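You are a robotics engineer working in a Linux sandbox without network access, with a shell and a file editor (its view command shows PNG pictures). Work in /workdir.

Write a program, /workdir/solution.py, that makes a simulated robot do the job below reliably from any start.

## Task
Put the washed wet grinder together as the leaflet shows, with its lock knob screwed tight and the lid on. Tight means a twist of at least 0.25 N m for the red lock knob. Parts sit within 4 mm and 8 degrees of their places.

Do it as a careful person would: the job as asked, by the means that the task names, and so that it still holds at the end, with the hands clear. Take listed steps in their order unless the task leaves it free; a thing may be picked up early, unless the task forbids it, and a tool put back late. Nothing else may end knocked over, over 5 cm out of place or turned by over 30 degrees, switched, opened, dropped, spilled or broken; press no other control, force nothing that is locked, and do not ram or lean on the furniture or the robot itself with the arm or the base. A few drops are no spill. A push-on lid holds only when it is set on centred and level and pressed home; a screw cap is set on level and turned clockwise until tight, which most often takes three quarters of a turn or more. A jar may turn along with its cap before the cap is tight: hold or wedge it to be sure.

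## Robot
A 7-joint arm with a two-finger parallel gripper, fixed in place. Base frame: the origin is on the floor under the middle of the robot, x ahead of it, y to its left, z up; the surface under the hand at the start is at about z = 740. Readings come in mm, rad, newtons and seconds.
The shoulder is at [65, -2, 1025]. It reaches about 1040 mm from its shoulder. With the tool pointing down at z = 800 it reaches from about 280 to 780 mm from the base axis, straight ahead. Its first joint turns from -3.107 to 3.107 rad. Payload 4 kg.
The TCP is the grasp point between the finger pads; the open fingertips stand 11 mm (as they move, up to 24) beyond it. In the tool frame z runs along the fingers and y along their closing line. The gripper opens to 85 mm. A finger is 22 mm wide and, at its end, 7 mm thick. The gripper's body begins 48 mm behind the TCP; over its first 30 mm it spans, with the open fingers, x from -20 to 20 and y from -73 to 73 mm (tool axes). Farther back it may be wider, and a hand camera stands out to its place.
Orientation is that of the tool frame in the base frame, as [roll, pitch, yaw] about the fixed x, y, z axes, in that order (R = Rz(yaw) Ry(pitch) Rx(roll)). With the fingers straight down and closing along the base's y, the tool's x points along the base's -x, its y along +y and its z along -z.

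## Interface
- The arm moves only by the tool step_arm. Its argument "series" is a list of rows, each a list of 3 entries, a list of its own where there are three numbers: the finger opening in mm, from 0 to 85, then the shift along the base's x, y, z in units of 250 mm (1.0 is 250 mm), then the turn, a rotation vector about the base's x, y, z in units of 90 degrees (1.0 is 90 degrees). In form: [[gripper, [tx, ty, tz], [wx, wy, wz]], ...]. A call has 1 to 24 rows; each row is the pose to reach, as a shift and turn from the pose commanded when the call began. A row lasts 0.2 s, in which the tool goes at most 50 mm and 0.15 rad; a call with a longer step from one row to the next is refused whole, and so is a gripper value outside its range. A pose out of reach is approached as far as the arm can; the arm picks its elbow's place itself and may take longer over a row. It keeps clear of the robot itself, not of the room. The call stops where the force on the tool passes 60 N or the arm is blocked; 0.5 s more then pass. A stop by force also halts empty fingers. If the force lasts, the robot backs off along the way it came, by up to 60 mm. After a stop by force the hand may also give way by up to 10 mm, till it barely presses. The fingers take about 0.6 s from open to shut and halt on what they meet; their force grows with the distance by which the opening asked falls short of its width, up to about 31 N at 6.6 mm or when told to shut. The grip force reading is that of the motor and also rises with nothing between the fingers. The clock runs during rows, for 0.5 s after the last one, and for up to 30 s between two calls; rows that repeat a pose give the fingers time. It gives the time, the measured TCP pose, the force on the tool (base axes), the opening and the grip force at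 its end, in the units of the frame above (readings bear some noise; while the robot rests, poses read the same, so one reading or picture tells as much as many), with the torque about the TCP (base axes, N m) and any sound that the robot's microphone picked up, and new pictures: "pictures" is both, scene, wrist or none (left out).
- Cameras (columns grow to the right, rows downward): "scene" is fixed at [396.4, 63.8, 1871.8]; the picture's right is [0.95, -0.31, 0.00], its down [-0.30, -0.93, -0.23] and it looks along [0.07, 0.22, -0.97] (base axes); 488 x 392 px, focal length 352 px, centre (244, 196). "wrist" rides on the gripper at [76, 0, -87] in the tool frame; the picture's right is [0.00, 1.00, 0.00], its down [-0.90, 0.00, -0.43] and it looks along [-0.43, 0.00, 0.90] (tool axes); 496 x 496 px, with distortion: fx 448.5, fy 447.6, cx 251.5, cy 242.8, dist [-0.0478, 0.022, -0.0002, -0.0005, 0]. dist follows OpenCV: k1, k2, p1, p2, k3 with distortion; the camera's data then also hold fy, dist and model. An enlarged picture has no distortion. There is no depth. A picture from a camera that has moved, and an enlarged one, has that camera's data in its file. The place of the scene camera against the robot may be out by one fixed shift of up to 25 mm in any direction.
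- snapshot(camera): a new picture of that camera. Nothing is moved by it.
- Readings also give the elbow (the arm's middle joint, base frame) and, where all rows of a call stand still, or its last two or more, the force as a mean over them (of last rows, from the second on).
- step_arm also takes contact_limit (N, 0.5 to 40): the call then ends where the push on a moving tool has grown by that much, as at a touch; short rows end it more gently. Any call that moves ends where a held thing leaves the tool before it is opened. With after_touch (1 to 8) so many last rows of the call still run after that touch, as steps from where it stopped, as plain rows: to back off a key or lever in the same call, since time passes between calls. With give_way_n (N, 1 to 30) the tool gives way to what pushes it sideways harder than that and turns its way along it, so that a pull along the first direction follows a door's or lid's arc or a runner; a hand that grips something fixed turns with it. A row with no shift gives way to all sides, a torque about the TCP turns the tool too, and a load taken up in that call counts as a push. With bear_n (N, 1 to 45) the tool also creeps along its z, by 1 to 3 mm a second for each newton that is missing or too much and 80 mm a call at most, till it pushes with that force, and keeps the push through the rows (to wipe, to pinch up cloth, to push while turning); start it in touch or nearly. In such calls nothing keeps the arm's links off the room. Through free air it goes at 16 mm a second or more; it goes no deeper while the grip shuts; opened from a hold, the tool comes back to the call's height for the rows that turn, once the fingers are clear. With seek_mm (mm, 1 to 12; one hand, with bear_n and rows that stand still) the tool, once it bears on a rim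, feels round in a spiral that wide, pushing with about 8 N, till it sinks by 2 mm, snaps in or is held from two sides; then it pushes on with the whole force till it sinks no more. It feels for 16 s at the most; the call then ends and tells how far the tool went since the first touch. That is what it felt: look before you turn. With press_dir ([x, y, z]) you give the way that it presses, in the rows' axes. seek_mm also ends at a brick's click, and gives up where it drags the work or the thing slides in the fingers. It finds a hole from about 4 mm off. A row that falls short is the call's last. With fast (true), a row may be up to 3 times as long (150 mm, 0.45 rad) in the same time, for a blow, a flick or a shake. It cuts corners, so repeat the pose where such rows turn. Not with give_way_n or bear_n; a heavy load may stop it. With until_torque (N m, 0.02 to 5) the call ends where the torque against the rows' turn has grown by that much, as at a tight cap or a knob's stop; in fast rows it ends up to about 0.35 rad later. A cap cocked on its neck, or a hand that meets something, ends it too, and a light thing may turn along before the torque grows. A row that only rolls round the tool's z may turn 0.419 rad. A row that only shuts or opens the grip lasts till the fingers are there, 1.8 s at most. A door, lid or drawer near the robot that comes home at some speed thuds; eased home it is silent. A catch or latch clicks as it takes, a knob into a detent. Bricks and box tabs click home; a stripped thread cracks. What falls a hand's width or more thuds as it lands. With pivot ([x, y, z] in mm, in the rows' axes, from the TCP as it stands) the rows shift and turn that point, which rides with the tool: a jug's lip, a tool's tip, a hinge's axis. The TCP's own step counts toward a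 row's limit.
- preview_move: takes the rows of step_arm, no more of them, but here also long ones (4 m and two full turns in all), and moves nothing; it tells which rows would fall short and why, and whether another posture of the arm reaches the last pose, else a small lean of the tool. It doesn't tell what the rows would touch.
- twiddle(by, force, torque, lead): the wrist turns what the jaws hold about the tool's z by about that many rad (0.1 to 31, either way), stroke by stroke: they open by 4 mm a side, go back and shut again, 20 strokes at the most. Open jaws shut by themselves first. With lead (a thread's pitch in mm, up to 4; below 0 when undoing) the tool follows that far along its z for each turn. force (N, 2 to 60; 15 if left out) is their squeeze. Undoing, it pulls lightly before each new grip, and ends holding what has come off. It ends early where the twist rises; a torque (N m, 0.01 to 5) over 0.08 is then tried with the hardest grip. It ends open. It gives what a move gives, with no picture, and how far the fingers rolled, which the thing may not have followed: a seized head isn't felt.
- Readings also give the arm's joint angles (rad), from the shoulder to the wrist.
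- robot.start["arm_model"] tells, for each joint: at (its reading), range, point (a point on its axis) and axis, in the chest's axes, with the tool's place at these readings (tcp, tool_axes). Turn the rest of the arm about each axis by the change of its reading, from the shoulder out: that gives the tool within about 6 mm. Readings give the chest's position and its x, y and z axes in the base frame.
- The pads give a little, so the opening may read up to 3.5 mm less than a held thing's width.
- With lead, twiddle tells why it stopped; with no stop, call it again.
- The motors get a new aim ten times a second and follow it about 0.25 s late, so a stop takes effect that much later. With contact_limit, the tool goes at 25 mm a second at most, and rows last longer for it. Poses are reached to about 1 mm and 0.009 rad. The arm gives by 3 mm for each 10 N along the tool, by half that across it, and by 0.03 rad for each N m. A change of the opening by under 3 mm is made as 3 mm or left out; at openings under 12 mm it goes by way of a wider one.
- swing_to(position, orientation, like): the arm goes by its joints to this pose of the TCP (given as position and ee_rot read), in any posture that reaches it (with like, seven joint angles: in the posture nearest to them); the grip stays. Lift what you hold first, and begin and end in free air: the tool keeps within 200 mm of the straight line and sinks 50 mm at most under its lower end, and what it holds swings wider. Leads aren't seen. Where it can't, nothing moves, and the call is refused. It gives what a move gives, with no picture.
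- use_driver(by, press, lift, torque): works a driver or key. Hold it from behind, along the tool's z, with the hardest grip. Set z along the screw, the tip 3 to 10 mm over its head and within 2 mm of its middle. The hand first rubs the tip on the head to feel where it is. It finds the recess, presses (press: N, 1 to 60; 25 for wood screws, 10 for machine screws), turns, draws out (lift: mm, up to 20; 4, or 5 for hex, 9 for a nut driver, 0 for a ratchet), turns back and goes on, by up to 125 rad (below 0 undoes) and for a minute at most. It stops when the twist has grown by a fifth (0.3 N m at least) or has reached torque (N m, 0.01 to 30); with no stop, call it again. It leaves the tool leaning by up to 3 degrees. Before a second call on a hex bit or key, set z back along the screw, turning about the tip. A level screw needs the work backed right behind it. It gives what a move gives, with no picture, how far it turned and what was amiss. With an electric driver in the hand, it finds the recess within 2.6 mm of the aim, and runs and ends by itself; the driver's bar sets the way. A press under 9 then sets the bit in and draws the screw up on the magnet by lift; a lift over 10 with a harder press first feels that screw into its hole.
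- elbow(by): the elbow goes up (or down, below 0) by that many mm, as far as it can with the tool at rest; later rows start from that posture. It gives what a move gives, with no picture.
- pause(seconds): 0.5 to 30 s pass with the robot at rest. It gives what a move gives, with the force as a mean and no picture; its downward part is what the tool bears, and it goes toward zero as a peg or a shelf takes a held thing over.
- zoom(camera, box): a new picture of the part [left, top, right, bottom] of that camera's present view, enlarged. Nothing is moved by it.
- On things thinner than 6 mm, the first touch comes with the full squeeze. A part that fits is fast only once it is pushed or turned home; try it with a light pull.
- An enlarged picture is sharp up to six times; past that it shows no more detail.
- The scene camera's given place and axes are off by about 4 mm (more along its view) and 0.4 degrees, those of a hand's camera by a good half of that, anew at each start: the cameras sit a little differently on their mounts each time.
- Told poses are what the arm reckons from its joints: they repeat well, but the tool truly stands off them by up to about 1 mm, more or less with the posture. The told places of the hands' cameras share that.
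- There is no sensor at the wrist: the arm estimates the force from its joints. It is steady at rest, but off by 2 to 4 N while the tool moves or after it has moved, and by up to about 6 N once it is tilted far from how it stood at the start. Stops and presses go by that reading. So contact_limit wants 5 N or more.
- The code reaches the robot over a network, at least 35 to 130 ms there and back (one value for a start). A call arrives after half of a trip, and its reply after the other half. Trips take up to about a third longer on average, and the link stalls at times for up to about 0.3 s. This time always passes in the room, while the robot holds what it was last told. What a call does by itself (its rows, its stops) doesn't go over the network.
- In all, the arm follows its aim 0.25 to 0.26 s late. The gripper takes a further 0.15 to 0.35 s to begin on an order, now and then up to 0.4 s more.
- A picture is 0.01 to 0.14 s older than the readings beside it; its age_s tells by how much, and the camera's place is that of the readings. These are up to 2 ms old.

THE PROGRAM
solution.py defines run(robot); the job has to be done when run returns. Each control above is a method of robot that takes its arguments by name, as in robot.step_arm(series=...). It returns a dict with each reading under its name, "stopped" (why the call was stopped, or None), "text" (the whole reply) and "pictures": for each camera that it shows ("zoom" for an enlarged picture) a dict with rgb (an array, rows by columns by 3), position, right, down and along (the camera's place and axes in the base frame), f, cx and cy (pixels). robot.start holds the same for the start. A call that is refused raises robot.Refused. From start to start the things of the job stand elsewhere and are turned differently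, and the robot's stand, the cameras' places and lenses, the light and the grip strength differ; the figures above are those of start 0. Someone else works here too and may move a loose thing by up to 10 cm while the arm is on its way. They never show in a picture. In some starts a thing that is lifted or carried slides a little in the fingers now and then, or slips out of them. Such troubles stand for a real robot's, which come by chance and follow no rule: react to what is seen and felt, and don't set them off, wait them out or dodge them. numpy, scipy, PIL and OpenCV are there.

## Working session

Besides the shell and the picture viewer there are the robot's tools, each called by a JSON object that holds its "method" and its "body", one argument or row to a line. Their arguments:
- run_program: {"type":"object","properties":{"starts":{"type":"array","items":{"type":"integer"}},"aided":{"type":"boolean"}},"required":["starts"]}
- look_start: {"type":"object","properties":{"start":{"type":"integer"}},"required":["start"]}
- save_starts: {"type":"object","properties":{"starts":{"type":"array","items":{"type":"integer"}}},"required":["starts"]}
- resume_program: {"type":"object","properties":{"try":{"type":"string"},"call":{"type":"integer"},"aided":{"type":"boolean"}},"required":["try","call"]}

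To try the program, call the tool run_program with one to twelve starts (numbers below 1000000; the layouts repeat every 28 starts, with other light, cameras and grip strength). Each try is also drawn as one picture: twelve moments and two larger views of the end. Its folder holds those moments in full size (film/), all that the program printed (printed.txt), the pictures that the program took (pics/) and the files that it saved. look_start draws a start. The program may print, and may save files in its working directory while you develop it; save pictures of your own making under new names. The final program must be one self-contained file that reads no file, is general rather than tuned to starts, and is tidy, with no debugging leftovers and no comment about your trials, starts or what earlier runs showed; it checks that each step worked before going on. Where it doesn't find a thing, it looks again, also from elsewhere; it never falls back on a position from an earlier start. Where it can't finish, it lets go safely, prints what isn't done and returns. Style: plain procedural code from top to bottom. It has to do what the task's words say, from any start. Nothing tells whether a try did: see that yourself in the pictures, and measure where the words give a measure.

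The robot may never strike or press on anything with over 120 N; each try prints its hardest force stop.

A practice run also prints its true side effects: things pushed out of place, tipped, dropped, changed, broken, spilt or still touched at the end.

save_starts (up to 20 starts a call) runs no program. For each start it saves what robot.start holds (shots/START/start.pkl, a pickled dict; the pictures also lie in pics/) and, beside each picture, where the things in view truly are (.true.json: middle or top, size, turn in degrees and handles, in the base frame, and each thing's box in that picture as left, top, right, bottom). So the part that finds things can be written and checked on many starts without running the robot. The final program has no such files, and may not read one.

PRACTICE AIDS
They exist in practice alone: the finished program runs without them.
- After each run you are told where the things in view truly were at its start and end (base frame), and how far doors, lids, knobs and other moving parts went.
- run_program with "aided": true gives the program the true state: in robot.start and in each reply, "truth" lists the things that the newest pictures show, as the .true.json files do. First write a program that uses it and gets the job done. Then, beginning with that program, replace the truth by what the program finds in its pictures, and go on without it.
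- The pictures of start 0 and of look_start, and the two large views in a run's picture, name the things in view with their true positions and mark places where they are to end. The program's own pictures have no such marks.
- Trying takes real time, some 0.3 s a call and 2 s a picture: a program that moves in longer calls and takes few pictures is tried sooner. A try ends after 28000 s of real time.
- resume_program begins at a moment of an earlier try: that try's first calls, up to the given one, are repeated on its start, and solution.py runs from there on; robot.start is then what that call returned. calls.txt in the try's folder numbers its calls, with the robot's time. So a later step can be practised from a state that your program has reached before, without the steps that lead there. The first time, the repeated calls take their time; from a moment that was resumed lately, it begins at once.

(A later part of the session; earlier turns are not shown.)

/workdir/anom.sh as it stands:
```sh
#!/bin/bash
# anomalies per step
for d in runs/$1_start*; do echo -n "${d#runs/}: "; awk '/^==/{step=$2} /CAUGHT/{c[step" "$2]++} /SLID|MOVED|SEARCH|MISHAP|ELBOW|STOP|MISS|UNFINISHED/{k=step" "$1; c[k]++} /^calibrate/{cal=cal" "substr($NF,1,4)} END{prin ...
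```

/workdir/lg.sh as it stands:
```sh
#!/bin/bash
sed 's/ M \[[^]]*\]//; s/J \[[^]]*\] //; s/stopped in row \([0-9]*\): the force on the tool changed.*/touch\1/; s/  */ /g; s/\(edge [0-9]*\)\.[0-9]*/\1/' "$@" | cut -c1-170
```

```bash
cd /workdir && ./anom.sh 034 | cut -c1-230; echo; grep -h "ERR" runs/034*/log.txt | tr -d '[]' | awk '{k=$2; a[k]=a[k]" ("$3","$4","$5" "$7")"} END{for(k in a) print k, substr(a[k],1,330)}'; for s in 120 122 129; do echo "-- $s"; sed -n '/== spring/,/MISHAP/p' runs/034_start$s/log.txt | grep -v "cand\|  off\|^  fit"| ./lg.sh | cut -c1-125 | head -14; done
```

```text
034_start120: cal 0.93; spring UNFINISHED x1; wiper 922 x3; spring MISHAP x6; spring SLID x1;
034_start121: cal 0.95; stone MISHAP x2; stone SLID x2; stone MOVED x1; stone 942 x26;
034_start122: cal 0.94; spring UNFINISHED x1; spring SEARCH x1; spring MISHAP x2; spring SLID x2;
034_start123: cal 0.83; wiper SLID x1; wiper 921 x14; stone 913 x1; wiper 922 x2; wiper MISHAP x1; cradle MOVED x1;
034_start124: cal 0.93; drum tip x6; drum 882 x1; sleeve MOVED x1;
034_start125: cal 0.90; knob MISS x1; wiper 922 x4; spring SLID x1;
034_start126: cal 0.90; wiper SLID x1; drum MISS x1; spring SLID x1;
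034_start127: cal 0.91; drum tip x2; knob UNFINISHED x1; drum MISS x1; spring SLID x1;
034_start128: cal 0.96; lid MISHAP x2; lid SLID x1; washer MOVED x1; lid STOP x1; lid SEARCH x1; lid UNFINISHED x1;
034_start129: cal 0.97; lid MISHAP x1; lid SLID x1; lid MOVED x1; spring MISHAP x1; spring SLID x1;

wiper  (0.,0.4,-0.3 0.5/0) (0.8,-0.,0.2 0.2/0) (0.4,-0.8,1.1 0.2/0) (-0.1,-0.9,0.1 0.7/0) (-0.7,0.4,0.4 0.3/0) (-0.5,0.6,-0.1 0.3/0) (-0.3,-1.3,-1.4 1.0/1) (3.5,-0.9,-3.2 2.3/0) (3.4,-0.4,-3.1 0.6/3) (0.1,-0.2,-0. 0.3/0) (0.5,0.1,0.2 0.5/0) (0.5,0.1,-0.1 0.4/0) (0.8,0.2,0.4 2.7/1) (0.2,0.3,-1. 0.1/0) (0.8,-0.,-0.9 7.6/0) (0.7,-0.4,-4.
cradle  (-0.2,1.2,-0.2 0.2/0) (-0.1,-0.3,-0.5 0.1/0) (-0.8,0.3,-1. 0.4/0) (0.9,-0.1,-2.7 2.6/0) (0.1,0.1,-1.1 0.3/0) (0.5,0.4,-1.4 0.1/0) (0.6,-0.1,-0.6 0.6/0) (0.6,-0.3,-1.7 0.3/0) (0.,-0.5,-2.1 0.3/0) (0.2,-0.,-1.1 0.3/0)
washer  (-0.3,0.1,0.3 0.2/0) (-0.3,0.1,-0.3 0.4/0) (-0.9,0.,-0.1 0.1/0) (-0.4,0.,0.2 0.3/0) (-0.4,0.3,-0.5 0.5/0) (0.6,0.8,-0.7 0.6/0) (0.1,0.4,-0.5 0.1/0) (0.2,-0.6,-1.2 0.3/0) (-0.1,-0.2,-0.4 0.2/0) (0.2,0.1,-0.2 3.3/3)
lid  (-0.1,-0.5,0.1 0.6/0) (-0.5,-0.1,0.4 0.3/0) (-0.4,-0.1,1.2 0.4/0) (0.2,0.5,0.6 0.4/0) (-0.1,0.1,-0.3 0.5/0) (-4.3,-1.,-1.8 6.7/0) (-0.4,-0.2,-4.9 10.3/0) (0.1,-0.5,-0.1 0.6/0)
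stone  (0.9,0.4,0.7 0.2/1) (-0.3,-0.1,-0.3 0.6/1) (-0.8,-0.3,0.5 0.2/0) (-15.1,-0.7,1.8 4.3/1) (-19.9,0.5,4.8 3.9/5) (0.6,0.4,0.4 0.2/3) (-0.5,0.6,0.4 0.4/1) (-0.5,-0.5,-0.2 0.2/2) (0.,0.,-0.8 0.7/1) (0.6,-0.1,-0.2 1.5/5) (-0.,0.3,0.6 0.5/1) (0.5,0.,0.7 0.4/1) (0.3,-0.4,0.1 0.7/1) (-0.1,-0.2,-0.4 0.9/1) (0.4,-0.,-0.9 0.2/4) (0.2,0.3,-
knob  (0.7,-0.9,0.2 0.4/0) (0.6,-0.6,0.5 0.1/0) (1.2,-0.1,0.3 0.1/0) (1.,0.7,-0.1 0.8/1) (0.8,-0.2,-0. 0.1/0) (0.5,-0.5,0.1 0.4/0) (1.1,-0.7,-0.6 0.5/0) (1.6,-0.3,-0. 0.4/2)
coupling  (-1.2,0.2,2.1 2.9/0) (-1.2,-0.7,1.4 1.4/0) (-1.6,0.9,1.7 2.4/0) (-0.3,-0.4,1. 0.3/0) (-2.3,-0.2,2. 1.5/0) (-0.4,-0.,1.4 1.0/0) (-0.4,0.4,1.1 2.7/0) (-1.9,-0.4,1.9 3.0/0) (-1.7,-0.7,0.9 2.7/0) (-0.1,-0.4,-0.4 2.6/5)
spring  (-6.8,0.8,2.8 22.2/1) (1.,0.,-0.5 0.4/0) (2.6,0.8,1. 4.4/0) (3.6,-0.2,28.3 0.3/51) (2.,-0.8,-1.8 0.6/0) (1.8,-0.4,-1.3 0.4/1) (2.4,0.3,2.7 8.8/0) (-3.9,-0.3,3.1 9.9/0) (4.2,0.2,-6.6 7.1/0) (1.,0.3,0.5 0.3/0) (2.2,0.1,2.8 4.0/0) (4.2,-0.4,14.4 22.0/50)
collar  (-0.3,-1.,0.2 0.2/0) (-0.,0.1,0.1 0.3/0) (0.5,-0.1,-0.1 0.4/0) (0.4,0.8,-0.7 0.1/0) (0.5,0.6,-0.2 0.2/0) (-0.1,-0.4,-1.3 0.1/0) (-0.5,0.1,-0.7 0.4/0) (-0.2,-0.5,-0.7 0.1/0)
sleeve  (-0.3,0.9,-0.5 0.3/0) (-0.5,-0.2,0.8 0.3/0) (-0.6,0.6,0.3 0.3/0) (-0.4,-0.1,0.6 0.4/0) (-0.4,0.1,0.4 0.2/0) (-0.1,-0.3,-0.2 0.4/0) (0.,0.,-0.6 0.3/0) (-0.6,0.6,-1.2 0.1/0) (-1.2,1.,-0.7 0.2/0) (-0.2,0.1,-0.5 0.3/0)
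-- 120
== spring 518.4
 shut t534 [593.4, 66.1, 773.7] F [0.4, -0.1, 0.6] g 18.2 23.4 j3/7 [-27. -31.] 
 shaft 69 [343. 358.9 979. ] share 0.80
 held 71 0.79 0.88 [ 0.5 0. 3.3 -0.1 -22.2 -0.1]
SLID
 ERR spring [-6.8 0.8 2.8] tilt 22.2/1
 low 976.3 t549 [339.5, 354.9, 1008.6] F [0.4, 0.3, 1.8] g 18.2 24.1 j3/7 [-58. -21.] touch2
CHECK spring share 0.47 [ 2.7 -5.5 -11.4 -0.9 -1.6 0. ] colour 0.96
CHECK spring share 0.35 [-0.7 -1.7 0. 1.6 0.4 0. ] colour 0.95
MISHAP it is not seen in its place t558 [367.1, 315.0, 1079.5] F [0.4, 1.5, 0.3] g 85.1 0.0 j3/7 [-64. -5.] 
-- 122
== spring 505.5
 shut t520 [600.2, 145.7, 774.4] F [-0.5, -2.2, 2.5] g 20.0 35.0 j3/7 [-6. -6.] 
 shaft 68 [368.7 496.2 979.2] share 0.67
 held 70 0.89 0.93 [ 4.9 0. 0.3 0.1 -4.5 0.1]
SLID
 ERR spring [2.6 0.8 1. ] tilt 4.4/0
 low 978.5 t536 [360.0, 491.1, 1008.0] F [0.5, -0.8, 3.0] g 20.0 34.6 j3/7 [-15. -39.] touch3
CHECK spring share 0.63 [-4.9 -1.4 10. -0.6 -0. 0. ] colour 0.97
CHECK spring share 0.65 [ 0.7 -4.6 15.3 0.9 -0.2 -0. ] colour 0.97
MISHAP it is not seen in its place t546 [379.7, 448.8, 1080.0] F [0.4, -1.7, 1.6] g 84.8 0.1 j3/7 [-15. -35.] 
-- 129
== spring 516.3
 shut t532 [467.4, -423.0, 773.8] F [-0.6, -0.1, 1.6] g 18.4 31.6 j3/7 [-24. -23.] 
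 shaft 68 [497.8 -28.3 979.3] share 0.71
 held 70 0.88 0.94 [1.4 0.2 2. 0. 4. 0. ]
 ERR spring [2.2 0.1 2.8] tilt 4.0/0
 low 977.6 t548 [493.2, -27.4, 1009.2] F [-0.8, 0.2, 2.1] g 18.4 31.7 j3/7 [-47. -23.] touch2
CHECK spring share 0.59 [-4. -2.2 4. -1.7 -0.9 0. ] colour 0.98
CHECK spring share 0.70 [ 2.2 -4.4 7.8 0.1 1.3 -0. ] colour 0.98
MISHAP it is not seen in its place t559 [472.7, -70.8, 1080.2] F [-0.4, 0.9, 0.8] g 85.1 0.0 j3/7 [-45. -1.] 
```

```bash
cd /workdir && wc -l src/*.py dev/dbg.py && cat src/a_base.py src/d_parts.py src/f_arm.py src/g_look.py
```

```text
   99 src/a_base.py
  173 src/b_shapes.py
  185 src/c_fit.py
   34 src/d_parts.py
  165 src/e_find.py
  170 src/f_arm.py
  107 src/g_look.py
  238 src/h_take.py
  267 src/i_mount.py
  108 src/j_run.py
   28 dev/dbg.py
 1574 total
"""Assemble the wet grinder in the order of its leaflet.

Lengths are in mm and angles in degrees. Poses are 4 x 4 matrices in the robot's base frame.
A part's own frame has its origin in the middle of its underside, with z up.
"""
import cv2
import numpy as np
from scipy.spatial.transform import Rotation

EX, EY, EZ = np.eye(3)
SHOULDER = np.array([62.0, 0.0, 1025.0])
REACH = 724.0  # of the wrist, from the shoulder
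TABLE = 740.0
TRAY = TABLE + 4
TIP = 239.0  # of the grinder's shaft, over the table
PITCH = 1.25  # of its thread
THREAD = 6.7  # how far the knob goes down on it
MOUTH = 13.0  # of the drum's bore, over the drum's foot
CLEAR_HEIGHT = TABLE + TIP + 60
KNOB_TORQUE = 0.6  # N m, well over the 0.25 asked for, as the arm only estimates it


class Unfinished(Exception):
    """The job can't be taken further."""


class Mishap(Exception):
    """This attempt at a step went wrong."""


# ---------------------------------------------------------------- poses

def pose(at=(0, 0, 0), yaw=0.0, pitch=0.0, roll=0.0):
    T = np.eye(4)
    T[:3, :3] = Rotation.from_euler("xyz", [roll, pitch, yaw], degrees=True).as_matrix()
    T[:3, 3] = at
    return T


def nudge(step):
    """The pose of a small step: three shifts and a rotation vector."""
    T = np.eye(4)
    T[:3, :3] = Rotation.from_rotvec(step[3:], degrees=True).as_matrix()
    T[:3, 3] = step[:3]
    return T


def step_of(T):
    return np.r_[T[:3, 3], Rotation.from_matrix(T[:3, :3]).as_rotvec(degrees=True)]


def inv(T):
    return np.linalg.inv(T)


def apply(T, points):
    return np.asarray(points, float) @ T[:3, :3].T + T[:3, 3]


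def shifted(T, by):
    return pose(by) @ T


def apart(A, B):
    return np.linalg.norm(A[:2, 3] - B[:2, 3])


def wrap(angle, period=360.0):
    return (angle + period / 2) % period - period / 2


def heading(v):
    return np.degrees(np.arctan2(v[1], v[0]))


def toward(yaw):
    return np.array([np.cos(np.radians(yaw)), np.sin(np.radians(yaw)), 0.0])


def azimuth(point):
    return heading(point - SHOULDER)


def yaw_of(T):
    return heading(T[:3, 0])


def tilt_of(T):
    return np.degrees(np.arccos(np.clip(T[2, 2], -1, 1)))


def hand(at, yaw, lean=0.0):
    """Fingers down, with the camera on the side of yaw; lean points the fingers to that side."""
    return pose(at, yaw, -lean, 180.0)


CAMERA_IN_TOOL = pose((75.1, -0.4, -87.6), 90.0, 0.0, -25.52)


# ---------------------------------------------------------------- the parts

def kind(form, colour, radius, level, period=0, count=1, **grip_place):
    """level: the height of what is seen of it; period: the turn after which it looks the same (0 if round)."""
    grip_place = dict(dict(middle=0, plain=0.45, lean=0, clear=2.0, ahead=0.0, spare=16, hover=32, look=110, yaws=None), **grip_place)
    return dict(form=form, colour=colour, radius=radius, level=level, period=period, count=count, **grip_place)


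PARTS = {
    "base": kind(base_shape(), "red", 250, 80, 360, middle=48),
    "coupling": kind(coupling_shape(), "grey", 29, 10, 60, width=50, lean=21, yaws=np.arange(6) * 60 + 90),
    "drum": kind(drum_shape(), "speckled", 103, 25, width=6, spare=38, hover=88, look=200),
    "washer": kind(ring_shape(18, 8.7, 10), "green", 18, 7, width=35.5, lean=20, clear=1.5),
    "cradle": kind(cradle_shape(), "grey", 100, 14, 180, width=54, lean=20, clear=3.0, ahead=18.0, hover=50, yaws=[90, 270]),
    "stone": kind(stone_shape(), "speckled", 48, 0, 180, 2, width=80, clear=-4.5, hover=60, yaws=[0, 180]),
    "wiper": kind(wiper_shape(), "orange", 45, 10, 360, 2, middle=17, plain=0.25, width=8, clear=9.0, ahead=-8.0, spare=22, look=150, yaws=[0]),
    "sleeve": kind(ring_shape(15, 4.7, 20), "grey", 15, 12, width=29.5, clear=5.0),
    "spring": kind(spring_shape(), "grey", 9, 12, width=19, lean=10, clear=4.0),
    "collar": kind(ring_shape(16, 4.7, 9), "brass", 16, 6, width=31.5, lean=8, clear=1.5, ahead=-2.0),
    "knob": kind(knob_shape(), "red", 23, 19, 60, width=43.5, clear=9.0, yaws=np.arange(6) * 60),
    "lid": kind(lid_shape(), "red", 18, 73, width=35, clear=62.0, ahead=-5.0),
}
HUB = dict(width=50, clear=27.0, ahead=2.5)  # the drum, as it is turned on the shaft
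WALL = dict(width=6, foot=wall_shape((107, 0.5)), form=wall_shape((107, 0.5), (103, 123)))  # the drum, as it is carried
RESTING = dict.fromkeys(PARTS, TRAY) | dict(base=TABLE, stone=TRAY + 40, wiper=TRAY + 38)
SEATS = dict(coupling=85, drum=87, washer=133, cradle=143, sleeve=177, spring=197, collar=219, knob=234.7, lid=206)
ORDER = ["coupling", "drum", "washer", "cradle", "stone", "stone", "wiper", "wiper", "sleeve", "spring", "collar", "knob", "lid"]

# Hues, as the logarithms of red and of blue over green. "sheen" is orange that mirrors a lamp or a tray.
HUES = dict(grey=(-0.08, -0.07), blue=(-0.50, 0.32), green=(-0.78, -0.48), brass=(0.07, -0.68),
            orange=(0.41, -0.63), sheen=(0.27, -0.25), red=(0.65, 0.02))
TRAY_HUE = np.array([-0.44, 0.30])


# ---------------------------------------------------------------- the arm and its cameras

def tool_pose(arm):
    reading = arm["reading"]
    return pose(reading["position"], *np.degrees(reading["ee_rot"][::-1]))


def opening(arm):
    return arm["reading"]["grip_width"]


def load_pose(arm):
    return tool_pose(arm) @ arm["load"]["held"]


def load_height(arm):
    return load_pose(arm)[2, 3]


def send(arm, steps, **options):
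    """One call of step_arm through steps from the present pose. Tells whether it ran to its end."""
    rows = [[float(arm["grip"]), (s[:3] / 250).tolist(), (s[3:] / 90).tolist()] for s in steps]
    arm["reading"] = arm["robot"].step_arm(series=rows, **options)
    if arm["reading"]["stopped"] and "changed by" not in arm["reading"]["stopped"]: show(arm, "STOP")  #D
    if arm["load"] and ("left the tool" in str(arm["reading"]["stopped"]) or opening(arm) < arm["load"]["part"]["width"] - 4.5):
        arm["left"], arm["load"] = load_pose(arm), None
        raise Mishap("it slipped out of the fingers")
    return not arm["reading"]["stopped"]


def grip(arm, width):
    arm["grip"] = width
    send(arm, np.zeros((3, 6)))
    return opening(arm)


def let_go(arm, width):
    arm["load"] = None
    grip(arm, min(85, width))


def slide(arm, by, stride=20.0, **options):
    """A straight move that leaves the tool's attitude alone. The arm takes whole millimetres."""
    by = np.round(by)
    n = int(np.ceil(np.linalg.norm(by) / stride))
    way = np.round(np.linspace(np.zeros(6), np.r_[by, 0, 0, 0], n + 1))
    return all(send(arm, way[k + 1:k + 25] - way[k], **options) for k in range(0, n, 24))


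def follow(arm, poses, **options):
    """Goes through the poses. Tells whether it got to the last one."""
    while poses:
        now = tool_pose(arm)
        poses = path(now, poses[0], 46, 8) + poses[1:]
        rows, poses = poses[:24], poses[24:]
        if not send(arm, [np.r_[T[:3, 3] - now[:3, 3], step_of(T @ inv(now))[3:]] for T in rows], **options):
            return False
        miss = step_of(inv(tool_pose(arm)) @ rows[-1])
        if np.linalg.norm(miss[:3]) > 6: log("MISS", miss, len(poses))  #D
        if np.linalg.norm(miss[:3]) > 25 or np.linalg.norm(miss[3:]) > 6:
            return False
    return True


def wrist_of(T):
    return T[:3, 3] - 310 * T[:3, 2]


def stretch(T):
    """How far the wrist is from the shoulder at this pose."""
    return np.linalg.norm(wrist_of(T) - SHOULDER)


def within_reach(T):
    """The pose, drawn in toward the robot as far as the arm's length calls for."""
    out = wrist_of(T) - SHOULDER
    room = np.sqrt(max(REACH ** 2 - out[2] ** 2, 200.0 ** 2))
    return shifted(T, -max(0, np.hypot(*out[:2]) - room) * toward(heading(out)))


def lean_and_yaw(T):
    """Splits the tool's attitude into a lean from the vertical (a rotation vector) and a yaw."""
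    axis = np.cross(-EZ, T[:3, 2])
    sine = np.linalg.norm(axis)
    lean = axis / max(sine, 1e-9) * np.degrees(np.arctan2(sine, -T[2, 2]))
    return lean, heading(Rotation.from_rotvec(-lean, degrees=True).apply(T[:3, 0]))


def wrist_turn(T):
    """About what the last joint reads at this pose."""
    return wrap(lean_and_yaw(T)[1] - azimuth(wrist_of(T)))


def path(start, goal, stride, turn=6.0):
    """Poses from start to goal, round the robot, turning the way that the wrist allows."""
    def polar(T):
        lean, yaw = lean_and_yaw(T)
        out = T[:3, 3] - SHOULDER
        return np.r_[heading(out), np.hypot(*out[:2]), out[2], yaw, apply(pose(yaw=-yaw), lean)]

    a, b = polar(start), polar(goal)
    spin = wrap(b[3] - a[3])
    if abs(spin) > 25:
        spin += 360 * round((b[0] - a[0] + wrist_turn(goal) - wrist_turn(start) - spin) / 360)
    b[3] = a[3] + spin
    d = b - a
    length = np.linalg.norm([np.radians(d[0]) * max(a[1], b[1]), d[1], d[2]])
    n = int(max(1, np.ceil(length / stride), np.ceil((abs(spin) + np.linalg.norm(d[4:])) / turn)))
    return [pose(SHOULDER + p[1] * toward(p[0]) + p[2] * EZ, p[3]) @ nudge(np.r_[0, 0, 0, p[4:]]) @ hand((0, 0, 0), 0)
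            for p in np.linspace(a, b, n + 1)[1:]]


def move(arm, goal, stride=30.0, **options):
    return follow(arm, path(tool_pose(arm), goal, stride), **options)


def travel(arm, goal, height=CLEAR_HEIGHT, stride=36.0):
    """Up to the height, across, and down to the goal. If the arm falls short, it tries again with its elbow raised."""
    for _ in range(2):
        start = tool_pose(arm)
        corners = [start] + [within_reach(shifted(T, max(0, height - T[2, 3]) * EZ)) for T in (start, goal)] + [goal]
        if follow(arm, [within_reach(T) for a, b in zip(corners, corners[1:]) for T in path(a, b, stride)]):
            return
        if "force" in str(arm["reading"]["stopped"]):
            break
        arm["reading"] = arm["robot"].elbow(by=200)
        show(arm, "ELBOW")  #D
    raise Mishap("the arm was held up on its way")


def wrist_view(arm, box=None):
    if box is None:
        picture = arm["robot"].snapshot(camera="wrist")["pictures"]["wrist"]
    else:
        picture = arm["robot"].zoom(camera="wrist", box=[int(v) for v in box])["pictures"]["zoom"]
    return keep(None, dict(make_view(picture, arm["correction"], opening(arm)), cast=arm["cast"]))  #D
    return dict(make_view(picture, arm["correction"], opening(arm)), cast=arm["cast"])


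def close_view(arm, point, radius):
    """An enlarged picture of the ball of that radius round the point."""
    view = dict(arm["lens"], camera=tool_pose(arm) @ CAMERA_IN_TOOL @ arm["correction"])
    size = view["rgb"].shape[0]
    half = np.clip(radius * view["focal"][0] / max(apply(inv(view["camera"]), point)[2], 50), 42, size / 2)
    middle = np.clip(project(view, point), half, size - half)
    return wrist_view(arm, np.r_[middle - half, middle + half])


def from_both_sides(arm, aside, look):
    """What look() gives with the hand that far to the left and to the right of its place."""
    left, views = toward(lean_and_yaw(tool_pose(arm))[1] + 90), []
    for shift in (aside, -2 * aside):
        slide(arm, shift * left, 40)
        views.append(look())
    return views


def aimed_at(point, yaw, lean, distance):
    """The tool's pose at which the wrist camera looks at the point from that distance."""
    T = hand((0, 0, 0), yaw, lean)
    return shifted(T, point - apply(T @ CAMERA_IN_TOOL, distance * EZ))


def overview(arm, point, distance):
    """A picture of the table round the point, taken with the wrist at an easy distance from the shoulder."""
    poses = [aimed_at(np.r_[point[:2], TABLE], azimuth(point), lean, distance) for lean in range(5, 36, 5)]
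    travel(arm, min(poses, key=lambda T: abs(np.hypot(*(wrist_of(T) - SHOULDER)[:2]) - 370)), stride=45)
    return wrist_view(arm)


# ---------------------------------------------------------------- looking round

def start_arm(robot):
    """The arm's state. load: the part in the hand; left: the pose at which it left the hand; blocked: yaws of failed grips."""
    lens = make_view(robot.snapshot(camera="wrist")["pictures"]["wrist"])
    return dict(robot=robot, reading=robot.start, grip=85, load=None, left=None, blocked=[],
                lens=lens, correction=np.eye(4), cast=np.zeros(2))


def calibrate_camera(arm):
    """Corrects the wrist camera's told place by how it sees the open fingers, trying another background if need be."""
    results = [(np.eye(4), 0.5)]
    for _ in range(3):
        results.append(calibrate([wrist_view(arm, box) for box in ([0, 290, 150, 440], [346, 290, 496, 440])], 85.3))
        log("calibrate", step_of(results[-1][0]), results[-1][1])  #D
        if results[-1][1] > 0.82:
            break
        slide(arm, (60, -60, 20))
    arm["correction"] = best_of(results)[0]


def tray_bearings(arm):
    """Directions that cover the blue trays in the scene camera's picture."""
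    view = make_view(arm["robot"].snapshot(camera="scene")["pictures"]["scene"])
    grid = square(SHOULDER * [1, 1, 0] + TRAY * EZ, 95, 10)
    blue = cv2.erode(from_above(view, "blue", grid)[0], np.ones((3, 3))) > 0.6
    out = (grid - SHOULDER)[blue & (np.linalg.norm((grid - SHOULDER)[..., :2], axis=2) > 330)]
    bearings = [b for b in heading(out.T) if abs(b) < 115]
    low, high = np.percentile(bearings, [1, 99]) if len(bearings) > 50 else (-100, 100)
    return np.linspace(low, high, int((high - low) / 25) + 2)


def sweep(arm, bearings, radius, distance):
    """Pictures from high up, round the robot."""
    here = azimuth(tool_pose(arm)[:3, 3])
    bearings = np.unique(np.clip(bearings, -100, 100))
    if abs(bearings[0] - here) > abs(bearings[-1] - here):
        bearings = bearings[::-1]
    return [overview(arm, SHOULDER + radius * toward(bearing), distance) for bearing in bearings]


def taken(world, name, T):
    """Whether another part is known to lie at that place."""
    return any(apart(T, other) < 0.6 * PARTS[n]["radius"] + 4 for n, poses in world["loose"].items()
               for other in poses if n not in (name, "base"))


def survey(arm, world):
    """Finds the base and all the parts, looking from other places for those that it misses."""
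    bearings, loose = tray_bearings(arm), world["loose"]
    between = np.linspace(bearings[0] - 12, bearings[-1] + 12, len(bearings) + 1)
    for plan in ((bearings, 660, 620), (between, 560, 480), (between, 780, 520), (np.linspace(-105, 105, 8), 660, 620)):
        views = sweep(arm, *plan)
        arm["cast"] = colour_cast(views)
        views = [dict(view, cast=arm["cast"]) for view in views]
        found = [(score, name, T) for name in PARTS if len(loose[name]) < PARTS[name]["count"] for score, T in candidates(name, views)]
        for score, name, T in sorted(found, key=lambda c: -c[0]):
            new = all(apart(T, other) > 45 for other in loose[name]) and (name == "base" or not taken(world, name, T))
            if score > 1.4 and new and len(loose[name]) < PARTS[name]["count"]:
                loose[name].append(T)
                log("found", name, T[:2, 3], "%.0f %.2f" % (yaw_of(T), score))  #D
        if all(len(loose[name]) == PARTS[name]["count"] for name in PARTS):
            break
    if not loose["base"]:
        raise Unfinished("the grinder's base was not found")
    world["base"] = loose["base"][0]
    world["cradle"] = world["base"] @ pose(SEATS["cradle"] * EZ)
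    if loose["drum"] and loose["lid"]:
        # The drum's socket is out of sight; the best guess is that it lies square to its tray.
        at = loose["drum"][0][:3, 3]
        loose["drum"][0] = pose(at, heading(loose["lid"][0][:3, 3] - at) - 90)


def recognise(world, name, views, near):
    """The part's pose in the views, or None. Away from where it is expected it has to look more convincing."""
    best, found = 1.15 if name == "drum" else 1.35, None
    for score, T in candidates(name, views, near):
        mounted = name != "base" and (np.abs(apply(inv(middle_of("base", world["base"])), T[:3, 3])[:2]) < (180, 130)).all()
        twin = any(apart(T, other) < 45 for other in world["loose"][name][1:])
        away = apart(middle_of(name, T), middle_of(name, near))
        doubt = min(0.2, away / 100) + away / 2000 + 0.3 * (taken(world, name, T) or twin) + mounted
        log("  cand", name, T[:3, 3], "%.0f %.2f -%.2f" % (yaw_of(T), score, doubt)) if score > 1.3 and doubt < 0.1 or score > 1.5 else 0  #D
        if score - doubt > best:
            best, found = score - doubt, T if PARTS[name]["period"] else pose(T[:3, 3], yaw_of(near))
    return found


def look_round(arm, world, name, near):
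    """Looks for a part round a place, from two sides. Gives its pose or None."""
    arm["grip"], left = 85, toward(azimuth(near[:3, 3]) + 90)
    views = [overview(arm, near[:3, 3] + aside * left, 620 if name == "base" else 450) for aside in (-70, 70)]
    return recognise(world, name, views, near)


def search(arm, world, name, near):
    """Looks for a part that is not where it was expected: round that place, then everywhere."""
    log("SEARCH", name, near[:3, 3])  #D
    near = pose(np.r_[near[:2, 3], RESTING[name]], yaw_of(near))
    T = look_round(arm, world, name, near)
    for radius in (540, 760):
        if T is None:
            T = recognise(world, name, sweep(arm, np.arange(-60, 49, 21) + azimuth(world["base"][:3, 3]), radius, 520), near)
    if T is None:
        raise Unfinished("the %s was not found" % name)
    return T
```

```bash
cd /workdir && cat src/h_take.py src/j_run.py
```

```text
# ---------------------------------------------------------------- taking parts

def pinch(part, T, yaw, lean):
    """The tool's pose for a grip across the part's upright axis.

    The axis passes `ahead` mm in front of the fingertips' middle; their lowest corner is `clear` mm over the part's origin.
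    """
    R = hand((0, 0, 0), yaw, lean)
    rise = part["clear"] + (part["ahead"] + 11) * np.sin(np.radians(lean))
    return shifted(R, T[:3, 3] + rise * EZ - apply(R, (part["ahead"], 0, fingertip(part["width"]))))


def tipping(T):
    """The way that the drum is tipped: to the right and somewhat toward the robot, which spares the shoulder."""
    return azimuth(T[:3, 3]) - 110


def rim_grip(T, tilt=0.0):
    """The tool's pose deep on the left of the drum's rim, with the drum tipped by `tilt` over its foot.

    The wet drum is too heavy to hang by a squeeze alone. Held so, its own weight wedges the wall between one
    fingertip and the other finger's knuckle, and the tilt keeps that wedge from forcing the fingers apart.
    """
    drum = pose(T[:3, 3], tipping(T)) @ pose((107, 0, -min(tilt, 4)), 0, tilt) @ pose((-107, 0, 0), 20)
    return drum @ pose((-105, 8, 80.5), 0, -1) @ hand((0, 0, 0), 90, 10)


def is_second(world, name):
    """Whether the first of the two stones or wipers is in already."""
    return any(n == name for n, _ in world["mounted"])


def grasp_at(part, T, yaw):
    """The grip with that yaw which leans least and lets the arm hover over the part."""
    for lean in np.arange(part["lean"], 46):
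        if part is PARTS["stone"]:
            grasp = pose(T[:3, 3], yaw, 0, lean * np.sign(wrap(azimuth(T[:3, 3]) - yaw))) @ pinch(part, np.eye(4), 0, 0)
        else:
            grasp = pinch(part, T, yaw, lean)
        if max(stretch(grasp), stretch(shifted(grasp, part["hover"] * EZ))) < REACH - 4:
            break
    return grasp


def crowding(world, name, grasp):
    """How many points of the open hand lie within the other loose parts at this pose."""
    width = min(85, PARTS[name]["width"] + PARTS[name]["spare"]) + 2
    points = np.mgrid[-21:22:6, -75:76:3, -70:26:5].reshape(3, -1).T
    points = apply(grasp, points[inside(points, finger_solids(width), 2)])
    return sum(inside(apply(inv(T), points), PARTS[n]["form"]["solids"], 1).sum()
               for n, poses in world["loose"].items() for T in poses[n == name:] if n != "base" and apart(T, grasp) < 200)


def grasp_for(arm, world, name, T):
    """The grip on the part that keeps clear of its neighbours, has not failed before, and is easiest on the arm."""
    part, facing = PARTS[name], azimuth(T[:3, 3])
    if name == "drum":
        return rim_grip(T)
    if name == "wiper" and is_second(world, name):
        # It goes in the other way round, so it is taken with the camera toward the robot.
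        return pinch(dict(part, ahead=-part["ahead"]), T, yaw_of(T) + 180, 0)

    def cost(yaw):
        grasp = grasp_at(part, T, yaw)
        failed = sum(abs(wrap(yaw - other, 180)) < 25 for other in arm["blocked"])
        return abs(wrap(yaw - facing)) + 100 * failed + 20 * crowding(world, name, grasp) + 50 * max(0, stretch(grasp) - REACH)

    yaws = facing + np.arange(-90, 91, 15) if part["yaws"] is None else yaw_of(T) + np.array(part["yaws"])
    return grasp_at(part, T, min(yaws, key=cost))


def part_view(arm, part, T):
    return close_view(arm, T[:3, 3] + part["level"] * EZ, (18 if part is PARTS["drum"] else part["radius"]) + 14)


def measure(part, T, views, shift, height, tilt, turn):
    """Fits the part in enlarged views, given how unsure its place, height, tilt and turn are."""
    turn = turn if part["period"] else 0
    spans = [shift, shift, height if height > 2 else 0, 0, 0, turn]
    found, share = fit(part["form"], T, views, [shift, shift, height, tilt, tilt, turn], spans)
    log("  fit", _n[0] - 1, found[:3, 3], "yaw %.1f tilt %.1f share %.2f moved" % (yaw_of(found), tilt_of(found), share), np.round(step_of(inv(T) @ found), 1))  #D
    return found, share


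def come_over(arm, world, name):
    """Brings the open hand over the part, following it if it has been moved. Gives its pose and the grip on it."""
    part, loose = PARTS[name], world["loose"][name]

    def over(T, height):
        grasp = grasp_for(arm, world, name, T)
        return shifted(grasp, np.r_[(T - grasp)[:2, 3] * (name == "drum"), height])

    if not loose:
        loose.append(search(arm, world, name, world["base"]))
    for _ in range(6):
        T = loose[0]
        arm["grip"] = min(85, part["width"] + part["spare"])
        look = over(T, part["look"])
        nearby = apart(tool_pose(arm), look) < 150 and apart(look, world["base"]) > 330
        travel(arm, look, look[2, 3] if nearby else CLEAR_HEIGHT)
        views = from_both_sides(arm, 70, lambda: wrist_view(arm)) if name == "wiper" else [wrist_view(arm)]
        seen = recognise(world, name, views, T)
        if seen is None or apart(seen, T) > 9: log("MOVED", name, T[:2, 3], None if seen is None else seen[:2, 3]); tell(arm, name)  #D
        loose[0] = search(arm, world, name, T) if seen is None else seen
        if seen is None or apart(seen, T) > 25 or (part["period"] and abs(wrap(yaw_of(seen) - yaw_of(T), part["period"])) > 25):
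            continue
        T = pose(np.r_[seen[:2, 3], T[2, 3]], yaw_of(seen))
        if abs(wrap(yaw_of(over(T, 0)) - yaw_of(look))) > 10:
            move(arm, within_reach(over(T, part["look"])))
        if not move(arm, over(T, part["hover"]), 10, contact_limit=10):
            raise Mishap("something is in the way")
        found, share = measure(part, T, [part_view(arm, part, T)], 4, 0.5, 0.3, 4)
        if share > 0.45:
            loose[0] = pose(found[:3, 3], yaw_of(found))
            return loose[0], loose[0] @ inv(T) @ grasp_for(arm, world, name, T)
    raise Mishap("it could not be made out")


def take(arm, world, name, T=None):
    """Picks the part up, from the pose T if that is known, and notes its pose in the tool's frame."""
    part = PARTS[name]
    if T is None:
        T, grasp = come_over(arm, world, name)
    else:
        T = pose(apply(T, part["level"] * EZ) - part["level"] * EZ, yaw_of(T))
        arm["grip"], grasp = min(85, part["width"] + part["spare"]), grasp_for(arm, world, name, T)
        travel(arm, shifted(grasp, 100 * EZ))
    move(arm, shifted(grasp, max(part["hover"], tool_pose(arm)[2, 3] - grasp[2, 3] - 5) * EZ))
    if slide(arm, grasp[:3, 3] + 6 * EZ - tool_pose(arm)[:3, 3], 5, contact_limit=8):
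        slide(arm, grasp[:3, 3] - tool_pose(arm)[:3, 3], 2, contact_limit=8)
    if tool_pose(arm)[2, 3] > grasp[2, 3] + (5 if name == "drum" else 3):
        arm["blocked"].append(yaw_of(grasp))
        raise Mishap("the fingers met something")
    width = grip(arm, 0)
    show(arm, " shut")  #D
    if abs(width - part["width"]) > (4.5 if name == "drum" else 3.5):
        raise Mishap("the fingers did not close on it")
    held = inv(tool_pose(arm)) @ T
    if name == "stone":
        held = pose(held[:3, 3], 0, 0, 180)
    held[1, 3] = 0
    arm["left"], arm["load"] = None, dict(name=name, part=part, held=held, hang=0, origin=world["loose"][name][0])
    if name == "drum":
        lift_drum(arm, T)
    else:
        slide(arm, 40 * EZ, 8)


def lift_drum(arm, T):
    """Tips the drum over its foot, which bears it meanwhile, and lifts it briskly at that tilt and toward the robot."""
    arm["load"].update(part=WALL, held=inv(tool_pose(arm)) @ pose(T[:3, 3] + MOUTH * EZ, tipping(T)), hang=28, gap=2.0)
    follow(arm, [rim_grip(T, tilt) for tilt in np.arange(2.5, 36, 2.5)])
    show(arm, " tipped")  #D
    inward = min(0, 600 - np.hypot(*(T[:3, 3] - SHOULDER)[:2])) * toward(azimuth(T[:3, 3]))
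    clear, high = [shifted(rim_grip(T, 28), up * EZ + part * inward) for up, part in ((45, 0.15), (140, 1))]
    if not follow(arm, path(tool_pose(arm), clear, 11) + path(clear, high, 12)):
        move(arm, high, 5)
    show(arm, " lifted"); tell(arm, "drum")  #D
    if arm["reading"]["wrist_force"][2] > -9:
        raise Mishap("its weight is not felt")


def check_drum(arm):
    """Corrects the drum's pose in the tool's frame: its sag by how far it has wedged the fingers apart, the rest by sight."""
    load = arm["load"]
    load["held"] = pose(roll=0.62 * (opening(arm) - load["gap"])) @ load["held"]
    load["gap"], T, views = opening(arm), load_pose(arm) @ pose(yaw=20), [wrist_view(arm)]
    found, _ = fit(WALL["foot"], T, views, [3, 6, 2, 2, 1, 0], [4, 10, 0, 0, 0, 0])
    found, share = fit(WALL["form"], found, views, [2, 3, 3, 3, 2, 0], [0, 0, 0, 4, 3, 0])
    log("  wall", _n[0] - 1, "share %.2f moved" % share, np.round(step_of(inv(T) @ found), 1))  #D
    if share > 0.5:
        load["held"] = inv(tool_pose(arm)) @ found @ pose(yaw=-20)


def check_load(arm):
    """Looks at the held part and corrects its pose in the tool's frame, as it may have slid or swung between the pads."""
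    load, tool = arm["load"], tool_pose(arm)
    form, views = placed_shape(load["held"], load["part"]["form"]), [part_view(arm, load["part"], load_pose(arm))]
    found, share = fit(form, tool, views, [1.5, 1, 1, 0.7, 1, 1.5], [2.5, 1.5, 0, 0, 0, 0])
    slid, slid_share = best_of(fit(form, tool @ pose(pitch=swing), views, [6, 1, 6, 0.7, 6, 1.5], [9, 0, 9, 0, 5, 0])
                               for swing in (0, -10, 10, -20, 20))
    log("  held", _n[0] - 1, "%.2f %.2f" % (share, slid_share), np.round(step_of(inv(tool) @ slid), 1))  #D
    if slid_share > share + 0.03:
        found, share = slid, slid_share
        if np.abs(step_of(inv(tool) @ slid)).max() > 4: log("SLID")  #D
    if share < 0.5:
        raise Mishap("it is not seen in the fingers")
    load["held"] = inv(tool) @ found @ load["held"]
    tell(arm, load["name"], load_pose(arm))  #D


def holding_at(arm, at, yaw):
    """The tool's pose that holds the part at that place with that yaw: upright, or at the tilt that it has to hang at."""
    return pose(at, yaw, arm["load"]["hang"]) @ inv(arm["load"]["held"])


def yaw_for(arm, hand_yaw):
    """The held part's yaw when the hand has that yaw."""
    return hand_yaw - yaw_of(inv(arm["load"]["held"]))


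def carry(arm, at, yaw):
    """Takes the held part to that place, passing over the grinder's shaft."""
    name = arm["load"]["name"]
    goal = holding_at(arm, at, yaw)
    hangs = goal[2, 3] - at[2] + RESTING[name] - TRAY + 1.8 * arm["load"]["hang"]
    travel(arm, goal, TABLE + TIP + 30 + hangs, 26 if name in ("drum", "stone", "lid") else 36)


def lower(arm, z, stride):
    """Lowers the held part to the height z. Tells whether it got there without a touch."""
    way = z - load_height(arm)
    return way > -0.5 or slide(arm, way * EZ, stride, contact_limit=13 if arm["load"]["name"] == "drum" else 6)


def release(arm, rise):
    """Opens the fingers a little and draws the hand straight up."""
    show(arm, " low %.1f" % load_height(arm))  #D
    arm["left"] = load_pose(arm)
    let_go(arm, 40 if arm["load"]["name"] == "drum" else arm["load"]["part"]["width"] + 11)
    slide(arm, rise * EZ)


def set_down(arm, world):
    """Puts the held part back where it was taken from."""
    name, T = arm["load"]["name"], arm["load"]["origin"]
    if name == "drum":
        arm["load"]["hang"] = 28
        carry(arm, T[:3, 3] + 110 * EZ, tipping(T))
        move(arm, rim_grip(T, 25), 5, contact_limit=25)
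        follow(arm, [rim_grip(T, tilt) for tilt in np.arange(22.5, -1, -2.5)], contact_limit=30)
    else:
        carry(arm, T[:3, 3] + 45 * EZ, yaw_of(T) if name in ("cradle", "stone", "wiper") else yaw_for(arm, azimuth(T[:3, 3])))
        if lower(arm, T[2, 3] + 6, 5):
            lower(arm, T[2, 3] - 5, 1)
    release(arm, PARTS[name]["hover"] + 10)


# ---------------------------------------------------------------- the job

def put_in(arm, world, name, stuck):
    """Takes the part, from the pose `stuck` if it has stayed short of its seat, and puts it in its place."""
    if stuck is not None:
        take(arm, world, name, stuck)
        if name in ("knob", "lid"):
            # They may lie askew in the fingers now; the tray levels them.
            set_down(arm, world)
    if not arm["load"]:
        take(arm, world, name)
    if name == "drum":
        set_drum(arm, world)
    elif name == "stone":
        set_stone(arm, world)
    elif name == "wiper":
        set_wiper(arm, world)
    elif name == "lid":
        set_lid(arm, world)
    else:
        thread(arm, world, name)


def follow_base(arm, world):
    """Looks whether the grinder has been moved."""
    T = look_round(arm, world, "base", world["base"])
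    log("BASE", None if T is None else step_of(inv(world["base"]) @ T))  #D
    if T is not None and apart(T, world["base"]) > 7:
        moved = T @ inv(world["base"])
        world["base"], world["cradle"] = T, moved @ world["cradle"]
        world["mounted"] = [(name, moved @ seat) for name, seat in world["mounted"]]


def recover(arm, world, name):
    """Frees the hand after a mishap and finds out where the part is. Gives its pose if that is at its seat."""
    if arm["load"]:
        set_down(arm, world)
        follow_base(arm, world)
        arm["left"] = None
    let_go(arm, opening(arm) + 11)
    slide(arm, 60 * EZ)
    if arm["left"] is None:
        return None
    T = inspect(arm, world, name, False) if apart(arm["left"], seat_of(world, name)) < 30 else None
    if T is None:
        world["loose"][name][0], arm["left"] = search(arm, world, name, arm["left"]), None
    return T


def do_step(arm, world, name):
    """Puts one part in its place and checks it, trying again where an attempt goes wrong."""
    log("==", name, arm["reading"]["t"])  #D
    arm["left"], arm["blocked"], T = None, [], None
    for attempt in range(1, 7):
        try:
            if attempt > 1 and not (arm["load"] and attempt % 2 == 0):
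                T = recover(arm, world, name)
            if not sits_right(world, name, T):
                put_in(arm, world, name, T)
                T = inspect(arm, world, name, True)
            if not sits_right(world, name, T):
                raise Mishap("it is not seen in its place")
            if name == "drum":
                key_drum(arm, world)
            elif name == "knob":
                screw_knob(arm, world)
            break
        except Mishap as trouble:
            print("The %s, attempt %d: %s." % (name, attempt, trouble))
            show(arm, "MISHAP %s" % trouble); tell(arm, name)  #D
            T = None
    else:
        raise Unfinished("the %s could not be put in" % name)
    world["mounted"].append((name, seat_of(world, name)))
    world["loose"][name].pop(0)
    if name == "cradle":
        world["cradle"] = T
    elif name == "stone":
        sight_cradle(arm, world, (0, 0, 17), 100, 6)
    tell(arm, name)  #D


def withdraw(arm, world):
    """Leaves the hand empty and clear of everything."""
    try:
        if arm["load"]:
            set_down(arm, world)
    except Mishap:
        if arm["load"]:
            lower(arm, TABLE, 3)
    let_go(arm, opening(arm) + 11)
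    slide(arm, max(30, CLEAR_HEIGHT + 60 - tool_pose(arm)[2, 3]) * EZ)


def run(robot):
    arm = start_arm(robot)
    world = dict(loose={name: [] for name in PARTS}, mounted=[])
    try:
        grip(arm, 85)
        calibrate_camera(arm)
        survey(arm, world)
        for name in ORDER:
            do_step(arm, world, name)
        print("The grinder is put together, with its knob tight and its lid on.")
    except (Unfinished, Mishap, robot.Refused) as reason:
        print("Stopped: %s. Not done: %s." % (reason, ", ".join(ORDER[len(world["mounted"]):])))
        log("UNFINISHED", reason)  #D
    withdraw(arm, world)
```

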